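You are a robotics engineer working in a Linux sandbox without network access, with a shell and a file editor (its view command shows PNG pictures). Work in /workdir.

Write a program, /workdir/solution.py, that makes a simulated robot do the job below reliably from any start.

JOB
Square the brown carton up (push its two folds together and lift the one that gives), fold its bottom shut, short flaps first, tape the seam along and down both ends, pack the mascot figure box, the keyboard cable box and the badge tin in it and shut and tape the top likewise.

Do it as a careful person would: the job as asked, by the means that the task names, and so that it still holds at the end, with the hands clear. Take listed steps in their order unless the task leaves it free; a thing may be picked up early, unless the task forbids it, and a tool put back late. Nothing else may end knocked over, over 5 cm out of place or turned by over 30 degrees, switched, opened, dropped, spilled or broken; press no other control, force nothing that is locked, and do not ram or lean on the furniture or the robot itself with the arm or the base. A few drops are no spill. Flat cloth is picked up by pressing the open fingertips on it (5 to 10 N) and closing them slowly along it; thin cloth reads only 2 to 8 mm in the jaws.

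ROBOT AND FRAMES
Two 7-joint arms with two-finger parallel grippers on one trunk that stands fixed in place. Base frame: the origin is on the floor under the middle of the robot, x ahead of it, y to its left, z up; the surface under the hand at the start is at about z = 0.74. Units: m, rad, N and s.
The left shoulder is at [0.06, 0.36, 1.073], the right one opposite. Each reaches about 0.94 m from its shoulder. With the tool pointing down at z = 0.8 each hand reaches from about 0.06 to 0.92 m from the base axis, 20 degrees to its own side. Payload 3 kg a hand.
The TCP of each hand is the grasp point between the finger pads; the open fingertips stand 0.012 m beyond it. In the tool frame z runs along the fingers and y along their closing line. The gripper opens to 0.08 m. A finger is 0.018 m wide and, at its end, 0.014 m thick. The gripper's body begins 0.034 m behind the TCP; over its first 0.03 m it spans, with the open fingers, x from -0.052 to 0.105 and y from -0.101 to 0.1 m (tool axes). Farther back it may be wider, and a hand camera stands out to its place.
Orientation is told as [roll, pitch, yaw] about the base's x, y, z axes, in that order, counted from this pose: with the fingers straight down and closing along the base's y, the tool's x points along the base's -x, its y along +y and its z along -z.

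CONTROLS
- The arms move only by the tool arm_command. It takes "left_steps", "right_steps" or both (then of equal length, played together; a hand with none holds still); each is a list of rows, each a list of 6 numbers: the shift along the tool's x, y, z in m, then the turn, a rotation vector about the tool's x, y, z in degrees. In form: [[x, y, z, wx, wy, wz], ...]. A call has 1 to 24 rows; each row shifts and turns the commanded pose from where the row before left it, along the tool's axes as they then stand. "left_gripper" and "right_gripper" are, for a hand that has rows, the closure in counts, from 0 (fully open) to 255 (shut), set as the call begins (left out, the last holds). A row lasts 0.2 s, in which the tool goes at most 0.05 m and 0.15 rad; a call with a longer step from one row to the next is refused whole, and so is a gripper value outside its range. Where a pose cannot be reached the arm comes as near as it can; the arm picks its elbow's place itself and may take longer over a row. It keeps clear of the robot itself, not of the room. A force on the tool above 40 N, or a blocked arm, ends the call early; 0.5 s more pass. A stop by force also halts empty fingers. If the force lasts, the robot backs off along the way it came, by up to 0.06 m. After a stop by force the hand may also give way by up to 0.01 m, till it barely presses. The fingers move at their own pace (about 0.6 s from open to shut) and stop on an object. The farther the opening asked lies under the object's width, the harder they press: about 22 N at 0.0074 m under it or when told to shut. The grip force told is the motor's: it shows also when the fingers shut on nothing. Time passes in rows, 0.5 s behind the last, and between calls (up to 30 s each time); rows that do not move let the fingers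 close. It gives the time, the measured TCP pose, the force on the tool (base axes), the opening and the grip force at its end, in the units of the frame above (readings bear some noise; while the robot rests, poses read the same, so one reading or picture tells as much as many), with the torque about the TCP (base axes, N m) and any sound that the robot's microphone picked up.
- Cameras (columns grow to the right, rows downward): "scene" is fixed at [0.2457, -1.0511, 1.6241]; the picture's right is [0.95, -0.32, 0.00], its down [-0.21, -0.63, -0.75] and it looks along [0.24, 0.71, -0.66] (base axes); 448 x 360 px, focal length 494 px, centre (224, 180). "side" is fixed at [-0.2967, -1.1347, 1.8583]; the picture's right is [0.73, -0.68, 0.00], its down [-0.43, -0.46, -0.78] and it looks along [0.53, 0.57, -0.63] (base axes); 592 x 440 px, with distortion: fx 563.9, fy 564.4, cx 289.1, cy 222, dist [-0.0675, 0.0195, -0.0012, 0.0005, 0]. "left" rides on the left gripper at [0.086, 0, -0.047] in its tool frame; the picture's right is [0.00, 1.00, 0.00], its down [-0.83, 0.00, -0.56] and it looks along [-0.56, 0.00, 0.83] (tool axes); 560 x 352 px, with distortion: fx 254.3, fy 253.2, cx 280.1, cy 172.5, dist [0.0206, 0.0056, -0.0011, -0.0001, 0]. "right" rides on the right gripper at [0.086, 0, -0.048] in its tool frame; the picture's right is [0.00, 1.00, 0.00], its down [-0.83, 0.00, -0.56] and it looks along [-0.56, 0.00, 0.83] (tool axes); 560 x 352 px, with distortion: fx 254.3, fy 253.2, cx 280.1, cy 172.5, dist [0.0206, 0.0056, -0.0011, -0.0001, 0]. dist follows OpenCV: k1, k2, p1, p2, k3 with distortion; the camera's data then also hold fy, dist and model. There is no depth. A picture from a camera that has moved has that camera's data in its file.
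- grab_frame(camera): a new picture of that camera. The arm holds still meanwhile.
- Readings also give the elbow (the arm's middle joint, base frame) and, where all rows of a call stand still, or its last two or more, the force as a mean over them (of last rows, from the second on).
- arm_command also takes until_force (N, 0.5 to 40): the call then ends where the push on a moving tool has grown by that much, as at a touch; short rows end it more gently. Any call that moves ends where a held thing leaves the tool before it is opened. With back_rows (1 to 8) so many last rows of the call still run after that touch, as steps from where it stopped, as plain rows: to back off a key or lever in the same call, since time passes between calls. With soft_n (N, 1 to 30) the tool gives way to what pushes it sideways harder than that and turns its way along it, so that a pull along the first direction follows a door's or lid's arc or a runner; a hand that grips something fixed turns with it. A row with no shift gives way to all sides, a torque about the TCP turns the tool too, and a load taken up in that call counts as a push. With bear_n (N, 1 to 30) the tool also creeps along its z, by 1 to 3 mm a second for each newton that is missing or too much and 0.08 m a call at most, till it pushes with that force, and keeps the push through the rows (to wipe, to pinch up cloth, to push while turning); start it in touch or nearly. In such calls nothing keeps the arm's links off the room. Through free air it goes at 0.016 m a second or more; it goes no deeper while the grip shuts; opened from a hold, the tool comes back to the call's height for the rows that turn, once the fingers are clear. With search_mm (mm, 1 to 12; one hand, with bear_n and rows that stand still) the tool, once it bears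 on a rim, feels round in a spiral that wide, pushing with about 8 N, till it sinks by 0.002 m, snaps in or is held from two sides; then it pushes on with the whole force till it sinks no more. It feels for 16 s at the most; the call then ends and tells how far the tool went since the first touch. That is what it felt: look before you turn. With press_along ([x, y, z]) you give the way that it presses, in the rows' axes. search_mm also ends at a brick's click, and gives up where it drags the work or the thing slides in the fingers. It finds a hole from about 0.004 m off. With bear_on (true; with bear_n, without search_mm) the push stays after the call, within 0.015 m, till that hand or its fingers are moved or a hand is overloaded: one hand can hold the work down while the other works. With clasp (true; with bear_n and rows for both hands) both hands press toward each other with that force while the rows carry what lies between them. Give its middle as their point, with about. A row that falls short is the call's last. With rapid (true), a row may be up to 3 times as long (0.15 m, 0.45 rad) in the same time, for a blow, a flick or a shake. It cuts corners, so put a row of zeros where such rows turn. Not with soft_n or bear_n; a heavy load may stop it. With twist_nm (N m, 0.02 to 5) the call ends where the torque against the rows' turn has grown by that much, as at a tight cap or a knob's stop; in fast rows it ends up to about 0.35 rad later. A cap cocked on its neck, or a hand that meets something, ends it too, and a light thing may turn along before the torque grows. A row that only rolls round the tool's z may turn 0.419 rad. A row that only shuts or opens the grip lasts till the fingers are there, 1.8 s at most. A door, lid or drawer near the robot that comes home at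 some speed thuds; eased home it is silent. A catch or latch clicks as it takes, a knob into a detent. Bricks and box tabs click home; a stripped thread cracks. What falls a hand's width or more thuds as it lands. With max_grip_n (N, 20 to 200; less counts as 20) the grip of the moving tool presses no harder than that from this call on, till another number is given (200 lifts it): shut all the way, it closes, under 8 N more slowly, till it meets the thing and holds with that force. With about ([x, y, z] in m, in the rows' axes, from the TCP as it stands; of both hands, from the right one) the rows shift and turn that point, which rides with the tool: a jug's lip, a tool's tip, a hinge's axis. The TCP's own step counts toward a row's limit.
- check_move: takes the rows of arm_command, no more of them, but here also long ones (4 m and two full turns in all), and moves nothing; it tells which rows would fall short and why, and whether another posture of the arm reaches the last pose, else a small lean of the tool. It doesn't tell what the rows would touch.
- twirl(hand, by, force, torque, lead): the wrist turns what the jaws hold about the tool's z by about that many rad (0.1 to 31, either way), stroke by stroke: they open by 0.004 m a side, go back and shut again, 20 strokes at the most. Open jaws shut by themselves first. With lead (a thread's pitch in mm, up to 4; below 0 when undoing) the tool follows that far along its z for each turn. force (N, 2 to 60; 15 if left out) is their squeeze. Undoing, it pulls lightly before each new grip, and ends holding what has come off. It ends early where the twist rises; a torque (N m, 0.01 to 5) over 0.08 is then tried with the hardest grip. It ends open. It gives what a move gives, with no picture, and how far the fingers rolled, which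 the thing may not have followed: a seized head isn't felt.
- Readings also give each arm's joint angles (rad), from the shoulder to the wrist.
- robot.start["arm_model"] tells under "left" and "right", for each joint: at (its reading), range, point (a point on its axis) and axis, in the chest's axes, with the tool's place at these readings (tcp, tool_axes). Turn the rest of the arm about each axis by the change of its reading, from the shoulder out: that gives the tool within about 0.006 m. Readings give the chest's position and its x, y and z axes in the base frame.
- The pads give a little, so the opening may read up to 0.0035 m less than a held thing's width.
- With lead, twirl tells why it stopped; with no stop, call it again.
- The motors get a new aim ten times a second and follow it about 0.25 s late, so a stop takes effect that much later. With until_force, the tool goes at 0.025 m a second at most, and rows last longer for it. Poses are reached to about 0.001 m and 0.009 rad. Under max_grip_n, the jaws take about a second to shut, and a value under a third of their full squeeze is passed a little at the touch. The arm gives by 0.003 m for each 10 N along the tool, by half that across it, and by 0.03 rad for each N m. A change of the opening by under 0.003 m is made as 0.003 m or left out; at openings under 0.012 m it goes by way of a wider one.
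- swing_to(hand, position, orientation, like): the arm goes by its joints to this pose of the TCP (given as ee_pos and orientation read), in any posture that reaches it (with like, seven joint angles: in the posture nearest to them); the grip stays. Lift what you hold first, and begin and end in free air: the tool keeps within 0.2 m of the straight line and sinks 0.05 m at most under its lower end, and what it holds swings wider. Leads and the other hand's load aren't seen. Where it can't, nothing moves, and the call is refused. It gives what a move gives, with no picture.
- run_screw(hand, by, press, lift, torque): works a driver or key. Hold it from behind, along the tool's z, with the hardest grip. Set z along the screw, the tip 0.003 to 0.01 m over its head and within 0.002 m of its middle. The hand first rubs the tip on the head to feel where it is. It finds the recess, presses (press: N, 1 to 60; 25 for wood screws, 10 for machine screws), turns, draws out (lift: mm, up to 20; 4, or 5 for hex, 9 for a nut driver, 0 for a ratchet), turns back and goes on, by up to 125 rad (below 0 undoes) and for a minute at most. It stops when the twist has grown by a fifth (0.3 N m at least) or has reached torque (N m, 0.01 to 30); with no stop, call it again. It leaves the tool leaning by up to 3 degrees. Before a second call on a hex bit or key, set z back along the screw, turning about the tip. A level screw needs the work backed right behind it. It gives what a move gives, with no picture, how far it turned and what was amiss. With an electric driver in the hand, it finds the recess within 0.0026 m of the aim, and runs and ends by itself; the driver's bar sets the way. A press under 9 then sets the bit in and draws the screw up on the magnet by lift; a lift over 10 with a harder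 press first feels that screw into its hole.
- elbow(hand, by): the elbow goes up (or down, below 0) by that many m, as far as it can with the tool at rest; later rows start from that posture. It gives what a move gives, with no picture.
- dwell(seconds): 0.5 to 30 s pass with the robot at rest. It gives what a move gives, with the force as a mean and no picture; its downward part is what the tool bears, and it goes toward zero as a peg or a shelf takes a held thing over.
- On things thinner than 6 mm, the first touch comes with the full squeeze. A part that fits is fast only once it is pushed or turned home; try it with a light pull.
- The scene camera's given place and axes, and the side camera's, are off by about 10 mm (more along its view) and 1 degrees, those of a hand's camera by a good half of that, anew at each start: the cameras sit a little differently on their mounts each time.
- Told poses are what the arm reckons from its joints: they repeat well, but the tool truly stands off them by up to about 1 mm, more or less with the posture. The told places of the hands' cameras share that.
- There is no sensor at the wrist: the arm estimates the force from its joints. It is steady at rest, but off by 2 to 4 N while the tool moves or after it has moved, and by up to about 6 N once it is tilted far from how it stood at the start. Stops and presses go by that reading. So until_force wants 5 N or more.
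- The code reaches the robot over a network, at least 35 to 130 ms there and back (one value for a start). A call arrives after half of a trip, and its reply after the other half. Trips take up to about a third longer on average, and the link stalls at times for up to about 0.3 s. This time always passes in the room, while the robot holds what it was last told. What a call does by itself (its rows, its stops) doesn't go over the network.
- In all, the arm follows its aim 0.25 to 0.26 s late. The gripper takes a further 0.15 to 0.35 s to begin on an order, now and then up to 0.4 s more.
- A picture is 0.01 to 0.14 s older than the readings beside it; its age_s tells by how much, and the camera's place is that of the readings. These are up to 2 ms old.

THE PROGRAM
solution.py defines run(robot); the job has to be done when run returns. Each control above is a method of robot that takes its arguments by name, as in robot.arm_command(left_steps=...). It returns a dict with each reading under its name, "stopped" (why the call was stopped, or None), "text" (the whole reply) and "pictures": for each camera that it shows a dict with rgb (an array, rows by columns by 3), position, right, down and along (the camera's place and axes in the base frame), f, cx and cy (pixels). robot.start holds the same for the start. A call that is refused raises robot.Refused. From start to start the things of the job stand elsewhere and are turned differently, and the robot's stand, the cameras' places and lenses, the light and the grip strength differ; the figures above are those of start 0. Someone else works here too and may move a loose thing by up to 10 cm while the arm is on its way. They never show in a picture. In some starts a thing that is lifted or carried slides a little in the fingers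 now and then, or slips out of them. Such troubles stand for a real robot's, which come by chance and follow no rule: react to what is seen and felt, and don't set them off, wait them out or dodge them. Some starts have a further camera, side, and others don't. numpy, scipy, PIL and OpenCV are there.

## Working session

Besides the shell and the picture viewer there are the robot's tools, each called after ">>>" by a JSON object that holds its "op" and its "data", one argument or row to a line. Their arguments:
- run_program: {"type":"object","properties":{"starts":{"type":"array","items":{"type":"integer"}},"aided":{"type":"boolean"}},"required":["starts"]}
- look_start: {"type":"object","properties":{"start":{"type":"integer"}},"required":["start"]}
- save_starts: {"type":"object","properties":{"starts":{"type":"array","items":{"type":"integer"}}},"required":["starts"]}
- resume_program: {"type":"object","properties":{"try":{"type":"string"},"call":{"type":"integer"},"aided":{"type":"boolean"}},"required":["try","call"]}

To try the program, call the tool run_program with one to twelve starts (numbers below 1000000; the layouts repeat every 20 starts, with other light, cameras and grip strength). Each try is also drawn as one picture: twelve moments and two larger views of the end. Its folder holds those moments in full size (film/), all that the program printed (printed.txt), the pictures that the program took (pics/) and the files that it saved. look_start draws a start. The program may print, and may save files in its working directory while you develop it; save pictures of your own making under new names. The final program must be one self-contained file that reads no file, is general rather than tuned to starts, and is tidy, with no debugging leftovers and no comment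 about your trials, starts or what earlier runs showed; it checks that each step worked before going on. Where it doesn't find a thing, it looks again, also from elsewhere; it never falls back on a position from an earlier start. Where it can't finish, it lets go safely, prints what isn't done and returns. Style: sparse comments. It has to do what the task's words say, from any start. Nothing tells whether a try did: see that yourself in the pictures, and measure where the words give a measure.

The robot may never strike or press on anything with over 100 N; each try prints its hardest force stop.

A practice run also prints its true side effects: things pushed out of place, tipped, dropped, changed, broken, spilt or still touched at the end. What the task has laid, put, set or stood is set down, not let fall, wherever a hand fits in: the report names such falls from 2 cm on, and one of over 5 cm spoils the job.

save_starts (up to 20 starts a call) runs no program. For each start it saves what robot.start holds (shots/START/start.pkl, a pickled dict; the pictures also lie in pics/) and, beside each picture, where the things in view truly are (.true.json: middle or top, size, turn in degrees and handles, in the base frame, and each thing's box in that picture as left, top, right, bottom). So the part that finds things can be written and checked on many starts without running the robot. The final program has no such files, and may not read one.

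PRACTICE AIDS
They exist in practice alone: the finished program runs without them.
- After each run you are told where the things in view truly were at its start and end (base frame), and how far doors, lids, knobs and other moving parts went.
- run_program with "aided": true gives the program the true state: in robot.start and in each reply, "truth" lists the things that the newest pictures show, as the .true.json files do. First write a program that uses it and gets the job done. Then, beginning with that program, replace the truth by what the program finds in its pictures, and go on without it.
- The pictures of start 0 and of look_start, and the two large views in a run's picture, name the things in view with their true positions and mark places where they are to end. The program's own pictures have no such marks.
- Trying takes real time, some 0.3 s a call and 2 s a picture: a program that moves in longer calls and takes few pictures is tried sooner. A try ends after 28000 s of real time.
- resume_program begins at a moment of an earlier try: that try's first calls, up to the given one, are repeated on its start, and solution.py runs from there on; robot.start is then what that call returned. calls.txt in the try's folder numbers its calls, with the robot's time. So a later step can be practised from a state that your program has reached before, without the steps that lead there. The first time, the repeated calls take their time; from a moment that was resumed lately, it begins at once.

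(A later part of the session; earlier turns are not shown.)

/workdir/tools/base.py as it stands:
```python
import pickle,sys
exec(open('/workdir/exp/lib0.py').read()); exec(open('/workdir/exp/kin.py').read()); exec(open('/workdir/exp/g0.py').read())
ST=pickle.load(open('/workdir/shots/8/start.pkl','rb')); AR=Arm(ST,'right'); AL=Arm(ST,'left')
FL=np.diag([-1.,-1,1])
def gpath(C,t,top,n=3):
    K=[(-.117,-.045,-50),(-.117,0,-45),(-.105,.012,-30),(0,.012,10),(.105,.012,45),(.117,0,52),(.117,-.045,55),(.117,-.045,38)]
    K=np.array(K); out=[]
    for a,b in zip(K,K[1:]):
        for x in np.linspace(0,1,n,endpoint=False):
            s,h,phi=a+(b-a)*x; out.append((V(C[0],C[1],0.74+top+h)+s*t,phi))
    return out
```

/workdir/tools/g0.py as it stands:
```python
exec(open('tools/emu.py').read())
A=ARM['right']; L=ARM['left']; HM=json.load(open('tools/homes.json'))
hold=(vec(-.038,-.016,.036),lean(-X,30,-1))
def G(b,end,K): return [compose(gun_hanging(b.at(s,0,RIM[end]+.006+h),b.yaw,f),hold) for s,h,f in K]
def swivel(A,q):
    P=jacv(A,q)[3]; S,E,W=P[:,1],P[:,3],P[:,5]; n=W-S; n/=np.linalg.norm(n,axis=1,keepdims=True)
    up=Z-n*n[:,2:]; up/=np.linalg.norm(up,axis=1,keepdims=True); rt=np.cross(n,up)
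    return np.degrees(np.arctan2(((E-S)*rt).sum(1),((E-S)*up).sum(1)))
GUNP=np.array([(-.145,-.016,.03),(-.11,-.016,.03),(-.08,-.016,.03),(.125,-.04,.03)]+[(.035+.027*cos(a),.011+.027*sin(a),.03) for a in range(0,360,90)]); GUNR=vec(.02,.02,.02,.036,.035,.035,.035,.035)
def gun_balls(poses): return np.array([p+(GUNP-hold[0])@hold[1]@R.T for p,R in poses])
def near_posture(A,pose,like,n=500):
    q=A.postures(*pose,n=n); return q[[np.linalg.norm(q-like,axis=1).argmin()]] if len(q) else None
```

View /workdir/v/a.png

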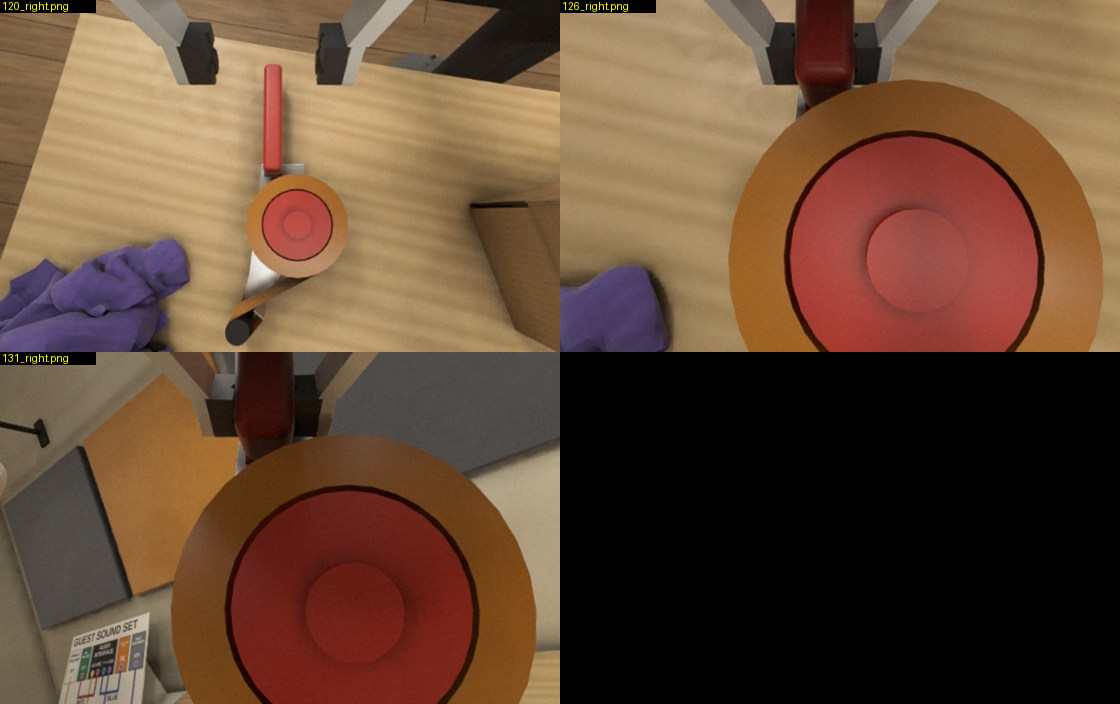

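```bash
cd /workdir && wc -l src/*.py exp/m2.py && cat src/base.py
```

```text
  196 src/base.py
   44 src/dev.py
  245 src/shapes.py
  450 src/steps.py
   46 src/stub.py
   11 src/sv.py
   37 exp/m2.py
 1029 total
"""Squares a flat carton up, shuts and tapes its bottom, packs three things, shuts and tapes its top."""
import cv2
import numpy as np
from scipy.optimize import least_squares
from scipy.spatial.transform import Rotation

X, Y, Z = np.eye(3)
HANDS = ('left', 'right')
SIDE = {'left': 1, 'right': -1}
DOWN = np.diag([-1.0, 1.0, -1.0])
TIP = 0.012
OPEN, SHUT = 0, 255
SHOULDER = {h: np.array([0.06, 0.36 * s, 1.073]) for h, s in SIDE.items()}
TABLE, CLEAR = 0.74, 1.08


class Trouble(Exception):
    pass


# ---------------------------------------------------------------- geometry

def vec(*values):
    return np.array(values, float)


def unit(v):
    return v / np.linalg.norm(v)


def cos(deg):
    return np.cos(np.radians(deg))


def sin(deg):
    return np.sin(np.radians(deg))


def rot(axis, deg):
    return Rotation.from_rotvec(unit(axis) * np.radians(deg)).as_matrix()


def heading(deg):
    return vec(cos(deg), sin(deg), 0)


def bearing(v):
    return np.degrees(np.arctan2(v[1], v[0]))


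def wrap(deg, period=360):
    return (deg + period / 2) % period - period / 2


def frame(z, x=None, y=None):
    z = unit(z)
    x = unit(np.cross(y, z) if x is None else x - z * (x @ z))
    return np.column_stack([x, np.cross(z, x), z])


def down(yaw=0):
    return rot(Z, yaw) @ DOWN


def lean(toward, deg, camera=1):
    """Tool pointing down, its wrist leaning `toward`; the camera on that side (1) or opposite (-1)."""
    return frame(-cos(deg) * Z - sin(deg) * toward, x=camera * (cos(deg) * toward - sin(deg) * Z))


def touching(point, normal, R):
    """Pose in which the fingertips' foremost edge lies on a surface."""
    return point - R @ vec(-0.009 * np.clip(8 * normal @ R[:, 0], -1, 1), 0, TIP), R


def shifted(pose, by):
    return pose[0] + by, pose[1]


def between(a, b, n):
    turn = Rotation.from_matrix(a[1].T @ b[1]).as_rotvec()
    return [(a[0] + (b[0] - a[0]) * k, a[1] @ Rotation.from_rotvec(turn * k).as_matrix())
            for k in np.arange(1, n + 1) / n]


def ramp(keys, steps):
    """Rows of numbers through the keys, no column changing by more than its step."""
    keys = np.array(keys, float)
    out = [keys[0]]
    for a, b in zip(keys, keys[1:]):
        n = max(1, int(np.ceil(np.max(np.abs(b - a) / steps))))
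        out += [a + (b - a) * k / n for k in range(1, n + 1)]
    return out


def counts(opening):
    return int(round(255 * (1 - opening / 0.08)))


# ---------------------------------------------------------------- the arms

class Arms:
    def __init__(self, robot):
        self.robot = robot
        self.now = robot.start
        self.heard = ''
        self.aim = {h: self.pose(h) for h in HANDS}

    def pose(self, hand):
        R = Rotation.from_euler('xyz', self.now[hand + '_orientation']).as_matrix() @ DOWN
        return vec(*self.now[hand + '_ee_pos']), R

    def force(self, hand):
        return vec(*self.now[hand + '_force'])

    def width(self, hand):
        return self.now[hand + '_width']

    def call(self, name, **args):
        reply = getattr(self.robot, name)(**args)
        if 'left_ee_pos' in reply:
            self.now = reply
        self.heard += str(reply.get('heard', ''))
        return reply

    def rows(self, start, poses):
        out = []
        for (p0, R0), (p1, R1) in zip([start] + poses, poses):
            turn = Rotation.from_matrix(R0.T @ R1).as_rotvec(degrees=True)
            out.append([float(v) for v in np.r_[R0.T @ (p1 - p0), turn]])
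        return out

    def move(self, step=0.045, grip=None, must=True, left=None, right=None, **options):
        """Takes the hands together through their poses; tells whether they got to the end."""
        goals = {h: g if isinstance(g, list) else [g] for h, g in zip(HANDS, (left, right)) if g is not None}
        paths = {h: [self.aim[h]] for h in goals}
        for k in range(max(map(len, goals.values()))):
            legs = {h: (paths[h][-1], g[min(k, len(g) - 1)]) for h, g in goals.items()}
            n = max(max(np.linalg.norm(b[0] - a[0]) / step, Rotation.from_matrix(a[1].T @ b[1]).magnitude() / 0.14)
                    for a, b in legs.values())
            for h, (a, b) in legs.items():
                paths[h] += between(a, b, max(1, int(np.ceil(n - 1e-6))))
        for i in range(1, len(next(iter(paths.values()))), 24):
            args = {h + '_steps': self.rows(p[i - 1], p[i:i + 24]) for h, p in paths.items()}
            args.update({h + '_gripper': g for h, g in (grip or {}).items()})
            reply = self.call('arm_command', **args, **options)
            why = reply['stopped'] or next((k for k in reply if 'out of reach' in k), None)
            for h, p in paths.items():
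                self.aim[h] = self.pose(h) if why else p[i:i + 24][-1]
            if why and must:
                raise Trouble(why)
            if why:
                return False
        return True

    def play(self, moments, step=0.045, **options):
        return self.move(step, **{h: [m[h] for m in moments] for h in moments[0]}, **options)

    def lag(self, hand, point=vec(0, 0, 0)):
        """How far what the hand touches keeps a point of it from its aim."""
        (p, R), (aim, aim_R) = self.pose(hand), self.aim[hand]
        return p - aim + (R - aim_R) @ point

    def rise(self, height, *hands):
        low = {h: (vec(*self.aim[h][0][:2], height), self.aim[h][1]) for h in hands or HANDS if self.aim[h][0][2] < height}
        if low:
            self.move(**low)

    def grip(self, **args):
        closure = {h: args.pop(h) for h in HANDS if h in args}
        self.move(grip=closure, **{h: [self.aim[h]] * 2 for h in closure}, **args)

    def shift(self, step=0.045, **by):
        return self.move(step, **{h: shifted(self.aim[h], d) for h, d in by.items()})

    def swing(self, hand, pose, wrist=None):
        """Goes by the joints, so as to arrive with the elbow up and the wrist as asked or unwound."""
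        toward = bearing(pose[0] - SHOULDER[hand])
        spin = wrap(SIDE[hand] * (bearing(-pose[1][:, 0]) - toward) + 45) - 45
        like = (-SIDE[hand] * np.radians(toward), 0.2, 0, 2.2, *(wrist or (0, 0.9, np.radians(spin))))
        try:
            reply = self.call('swing_to', hand=hand, position=pose[0].tolist(), like=[float(v) for v in like],
                              orientation=Rotation.from_matrix(pose[1] @ DOWN).as_euler('xyz').tolist())
        except self.robot.Refused as e:
            note('REFUSED', hand, e)
            return self.move(**{hand: pose})
        self.aim[hand] = self.pose(hand) if reply['stopped'] else pose
        if reply['stopped']:
            raise Trouble(reply['stopped'])

    def travel(self, wrist=None, grip=None, **poses):
        """Up clear of everything, across and down to the poses."""
        self.rise(CLEAR, *poses)
        for h in sorted(poses, key=lambda h: SIDE[h] * (self.aim[h][0] - poses[h][0])[1]):
            self.swing(h, (vec(*poses[h][0][:2], max(poses[h][0][2], CLEAR)), poses[h][1]), wrist)
        if grip or any(p[2] < CLEAR for p, _ in poses.values()):
            self.move(grip=grip, **poses)
```

```bash
cd /workdir && cat src/shapes.py
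```

```text
# ---------------------------------------------------------------- the things, and the hands' poses on them

HALF_LONG, HALF_WIDE, WALL, FLAP, BOARD = 0.105, 0.075, 0.101, 0.076, 0.0036
END, FACE = HALF_LONG + BOARD, HALF_WIDE + BOARD
HINGE = HALF_WIDE + BOARD / 2
RIM = {'bottom': 0.173, 'top': 0.099}
ITEMS = {'mascot figure box': (0.110, 0.052, 0.042), 'keyboard cable box': (0.100, 0.050, 0.032),
         'badge tin': (0.054, 0.054, 0.030)}
TRAY = (0.150, 0.300, 0.006)
# in the frame of the lying tape gun: x toward its nose, z up from the table
ROLL, ROLLER, HANDLE = vec(0.035, 0.011, 0.03), vec(0.1415, -0.049, 0.029), vec(-0.038, -0.016, 0.036)
GUN_LEAN, TAPING_YAW = 30, 123


class Place:
    """A spot on the table with a heading u; v is to the left of u."""

    def __init__(self, x, y, yaw):
        self.x, self.y, self.yaw = x, y, yaw
        self.u, self.v = heading(yaw), heading(yaw + 90)
        self.spot = np.array([[x, y, yaw]], float)

    def at(self, u=0, v=0, z=0):
        return vec(self.x, self.y, TABLE + z) + u * self.u + v * self.v

    def moved(self, u=0, v=0, turn=0):
        return Place(*self.at(u, v)[:2], self.yaw + turn)

    def toward(self, other, k):
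        return Place(self.x + k * (other.x - self.x), self.y + k * (other.y - self.y),
                     self.yaw + k * wrap(other.yaw - self.yaw))

    def gap(self, other):
        return np.hypot(self.x - other.x, self.y - other.y) + 0.002 * abs(wrap(self.yaw - other.yaw))


ORIGIN = Place(0, 0, 0)


CAMERA_AT = vec(0.086, 0, -0.0475)
CAMERA_AXES = np.column_stack([Y, unit(vec(-0.8264, 0, -0.563)), unit(vec(-0.563, 0, 0.8264))])


def viewing(eye, target, yaw):
    """Hand pose that puts its camera at eye, looking at target, the hand turned by yaw."""
    along = unit(target - eye)
    right = heading(yaw + 90)
    right = unit(right - along * (right @ along))
    R = np.column_stack([right, np.cross(along, right), along]) @ CAMERA_AXES.T
    return eye - R @ CAMERA_AT, R


def on_flat(spot, height):
    """Both hands upright, either side of a spot whose heading runs from the left hand to the right."""
    return {h: touching(spot.at(-0.1 * s, 0, 2 * BOARD + height), Z, lean(-s * spot.u, 0)) for h, s in SIDE.items()}


def squeeze(flat, angle, rock, left_lean, right_lean, press):
    """Hands on the two folds of the carton, opened by angle and rocked onto its lower crease."""
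    crease, u = flat.at(0.03, 0, 0.0033), flat.u
    press -= 0.0033 * min(1, angle / 60)
    left, right = lean(-u, left_lean), lean(u, right_lean)
    return {'left': (crease + 2 * HALF_LONG * (sin(rock) * Z - cos(rock) * u) + press * u
                     + left @ vec(0.009, 0, -0.011), left),
            'right': (crease + 2 * HALF_WIDE * (sin(angle - rock) * Z + cos(angle - rock) * u) - press * u
                      + right @ vec(0.009, 0, -0.0085), right)}


SQUEEZE = ((2, 0, 0, -12, 0.009), (12, 0, 0, -11, 0.009), (40, 0, 0, 0, 0.002), (60, 12, 5, 0, 0.001),
           (90, 32, 12, 0, 0), (128, 54, 27, 10, 0), (133, 52, 38, 25, 0), (135, 45.6, 50, 45, 0.003))


def upend(place, height, turn, spread=0):
    """Hands on the fully squeezed carton, its middle over the place and turned toward standing."""
    angle, rock, left_lean, right_lean, press = SQUEEZE[-1]
    middle = sum(p for p, _ in squeeze(place, *SQUEEZE[-1]).values()) / 2
    ease = 250 * spread
    K = rot(-place.u, turn)
    hands = squeeze(place, angle, rock, left_lean - ease, right_lean - ease, press - spread)
    return {h: (place.at(z=height) + K @ (p - middle), K @ R) for h, (p, R) in hands.items()}


def over_near_flap(box, rim, above=0):
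    return box.at(0, HINGE, rim + FLAP - 0.014 + above), lean(box.u, 0)


def on_short_flaps(box, rim, inward, height):
    """One open finger of each hand on a short flap."""
    hands = {}
    for h, s in SIDE.items():
        R = rot(box.v, 10 * s) @ frame(-Z, y=box.u)
        hands[h] = box.at(s * (0.107 - inward), 0, rim + height) - R @ vec(0, -s * 0.04, TIP), R
    return hands


def across_short_flaps(box, rim, height):
    return touching(box.at(0, 0.03, rim + height), Z, lean(box.v, 0))


def pinching_long_flap(box, rim, hand, angle, back=0):
    """The left hand takes the far flap, the right hand the near one, each from its own end."""
    s = SIDE[hand]
    K = rot(box.u, -s * angle)
    return box.at(0, -s * HINGE, rim + 0.004) + K @ (0.062 * Z + s * (0.093 + back) * box.u), K @ lean(s * box.u, 72, -1)


def on_long_flaps(box, rim, angle, above=0):
    """Shut fingers of the left hand on the outer face of the far flap, of the right hand on the near one."""
    out = HINGE + 0.012 - 0.052 * sin(angle)
    return {h: touching(box.at(0.055 * s, -s * out, rim + 0.006 + 0.052 * cos(angle) + above), Z, lean(s * box.u, 22))
            for h, s in SIDE.items()}


def on_seam(box, rim, along, height):
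    return touching(box.at(along, 0, rim + 0.006 + height), Z, lean(box.u, 13))


def at_walls(place, half, rim, slant, gap, height=0):
    """Open fingers against two opposite walls, half from the middle along the place's heading."""
    return {h: touching(place.at(s * (half + gap), 0, rim - 0.028 + height), s * place.u, lean(s * place.u, slant))
            for h, s in SIDE.items()}


def compose(a, b):
    return a[0] + a[1] @ b[0], a[1] @ b[1]


def on_handle(angle=GUN_LEAN):
    """Pose of the hand in the frame of the tape gun; once lifted, the gun's tail rests against the hand."""
    return HANDLE, lean(-X, angle, -1)


def gun_lying(gun, above=0):
    return gun.at(z=above), rot(Z, gun.yaw)


def rolling(box, rim, along, height, tilt):
    """Pose of the tape gun with its roller over the seam's line and its handle tilted toward the travel."""
    R = rot(Z, box.yaw + 90) @ rot(X, tilt) @ rot(Y, 90)
    return box.at(along, 0, rim + 0.006 + height) - R @ ROLLER, R


def clasp(place, height, roll, left_gap, right_gap):
    """Fingertips on both end walls: the left pair turns the carton, the right tip is its pivot."""
    point, u = place.at(z=height), place.u
    pivot = lean(rot(Z, 8) @ -u, 77, -1)
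    corner = vec(0.009, 0.008 * np.sign(pivot[:, 1] @ u), TIP)
    return {'left': touching(point + (END + left_gap) * u, u, rot(u, roll) @ lean(u, 77, -1)),
            'right': (point - (END + right_gap) * u - pivot @ corner, pivot)}


def on_item(item, slant, depth, yaw, above=0):
    place, size, base = item
    return place.at(z=base + size[2] - depth + above) + (size[0] / 2 - 0.013) * heading(yaw) * (slant > 0), lean(heading(yaw), slant)


def in_box(box, tilt, along, height):
    """The near flap passes between the hand and its camera."""
    return box.at(along, HINGE - 0.038, height), rot(-box.v, tilt) @ rot(box.u, 18) @ frame(-Z, y=box.u)


# ---------------------------------------------------------------- room on the table

def lattice(low, high, step=0.02):
    axes = [np.linspace(a, b, 1 + int(np.ceil((b - a) / step))) for a, b in zip(low, high)]
    return np.stack(np.meshgrid(*axes), -1).reshape(-1, len(axes))


HAND_POINTS = np.vstack([lattice(*corners) for corners in (
    ((-0.009, -0.04, -0.034), (0.009, 0.04, TIP)), ((-0.022, -0.1, -0.034), (0.022, 0.1, -0.034)),
    ((-0.03, -0.1, -0.1), (0.03, 0.1, -0.046)),
    ((-0.052, -0.017, -0.08), (-0.04, 0.017, -0.042)), ((0.072, -0.02, -0.075), (0.108, 0.02, -0.042)),
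    ((-0.04, -0.04, -0.3), (0.04, 0.04, -0.11)))])


def hand_points(*poses):
    poses = [q for pose in poses for q in (pose.values() if isinstance(pose, dict) else [pose])]
    return np.vstack([p + HAND_POINTS @ R.T for p, R in poses])


def outline(half_u, half_v):
    points = lattice((-half_u, -half_v, TABLE + 0.003), (half_u, half_v, TABLE + 0.003))
    return points[(np.abs(points[:, :2]) > vec(half_u, half_v) - 0.001).any(1)]


def underside(*clouds):
    points = np.vstack(clouds)
    points = points[np.argsort(points[:, 2])]
    return points[np.unique(np.round(points[:, :2] / 0.012), axis=0, return_index=True)[1]]


def solid(place, size, base=0, radius=0, tilt=0):
    R = np.column_stack([place.u, place.v, Z]) @ rot(X, tilt)
    return place.at(z=base) + R[:, 2] * size[2] / 2, R, vec(*size) / 2 - vec(radius, radius, 0), radius


def gun_solids(gun):
    return [solid(gun.moved(-0.088, -0.016), (0.13, 0.02, 0.044)), solid(gun.moved(*ROLL[:2]), (0.108, 0.108, 0.055), radius=0.054),
            solid(gun.moved(0.11, -0.035), (0.09, 0.055, 0.056))]


def leaflet_solid(foot):
    return solid(foot.moved(0, 0.002), (0.42, 0.004, 0.285), tilt=-20)


def item_solid(name, place, size, base):
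    return solid(place, size, base, size[0] / 2 if 'tin' in name else 0)


def distance(points, solids):
    least = np.full(points.shape[:-1], 1.0, np.float32)
    for centre, R, half, radius in solids:
        q = np.abs((points - centre.astype(np.float32)) @ R.astype(np.float32)) - half.astype(np.float32)
        side = np.hypot(np.maximum(q[..., 0], 0), np.maximum(q[..., 1], 0)) + np.minimum(q[..., :2].max(-1), 0) - radius
        least = np.minimum(least, np.hypot(np.maximum(side, 0), np.maximum(q[..., 2], 0))
                           + np.minimum(np.maximum(side, q[..., 2]), 0))
    return least


def spread(points, spots):
    """Points given about the origin, as they lie at each spot (x, y, yaw)."""
    c, s = cos(spots[:, 2:]), sin(spots[:, 2:])
    x, y, z = points.T
    return np.stack(np.broadcast_arrays(spots[:, :1] + c * x - s * y, spots[:, 1:2] + s * x + c * y, z), -1)


def room(shape, spots, solids):
    parts = np.array_split(spots, 1 + len(spots) // 200)
    return np.concatenate([distance(spread(shape, part).astype(np.float32), solids).min(1) for part in parts])


def leeway(moments, spots=ORIGIN.spot):
    """How far the wrists stay from being too near to, or too far from, their shoulders."""
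    spans = []
    for h, (p, R) in [hand for moment in moments for hand in moment.items()]:
        tcp, wrist = spread(np.array([p, p - 0.207 * R[:, 2]]), spots).transpose(1, 0, 2)
        axis, arm = (tcp - wrist) / 0.207, wrist - SHOULDER[h]
        spans.append(np.hypot((arm * axis).sum(1), np.linalg.norm(np.cross(arm, axis), axis=1) - 0.088))
    return np.minimum(np.min(spans, 0) - 0.24, 0.7 - np.max(spans, 0))


def in_reach(moments, spots):
    return spots[leeway(moments, spots) > 0]
```

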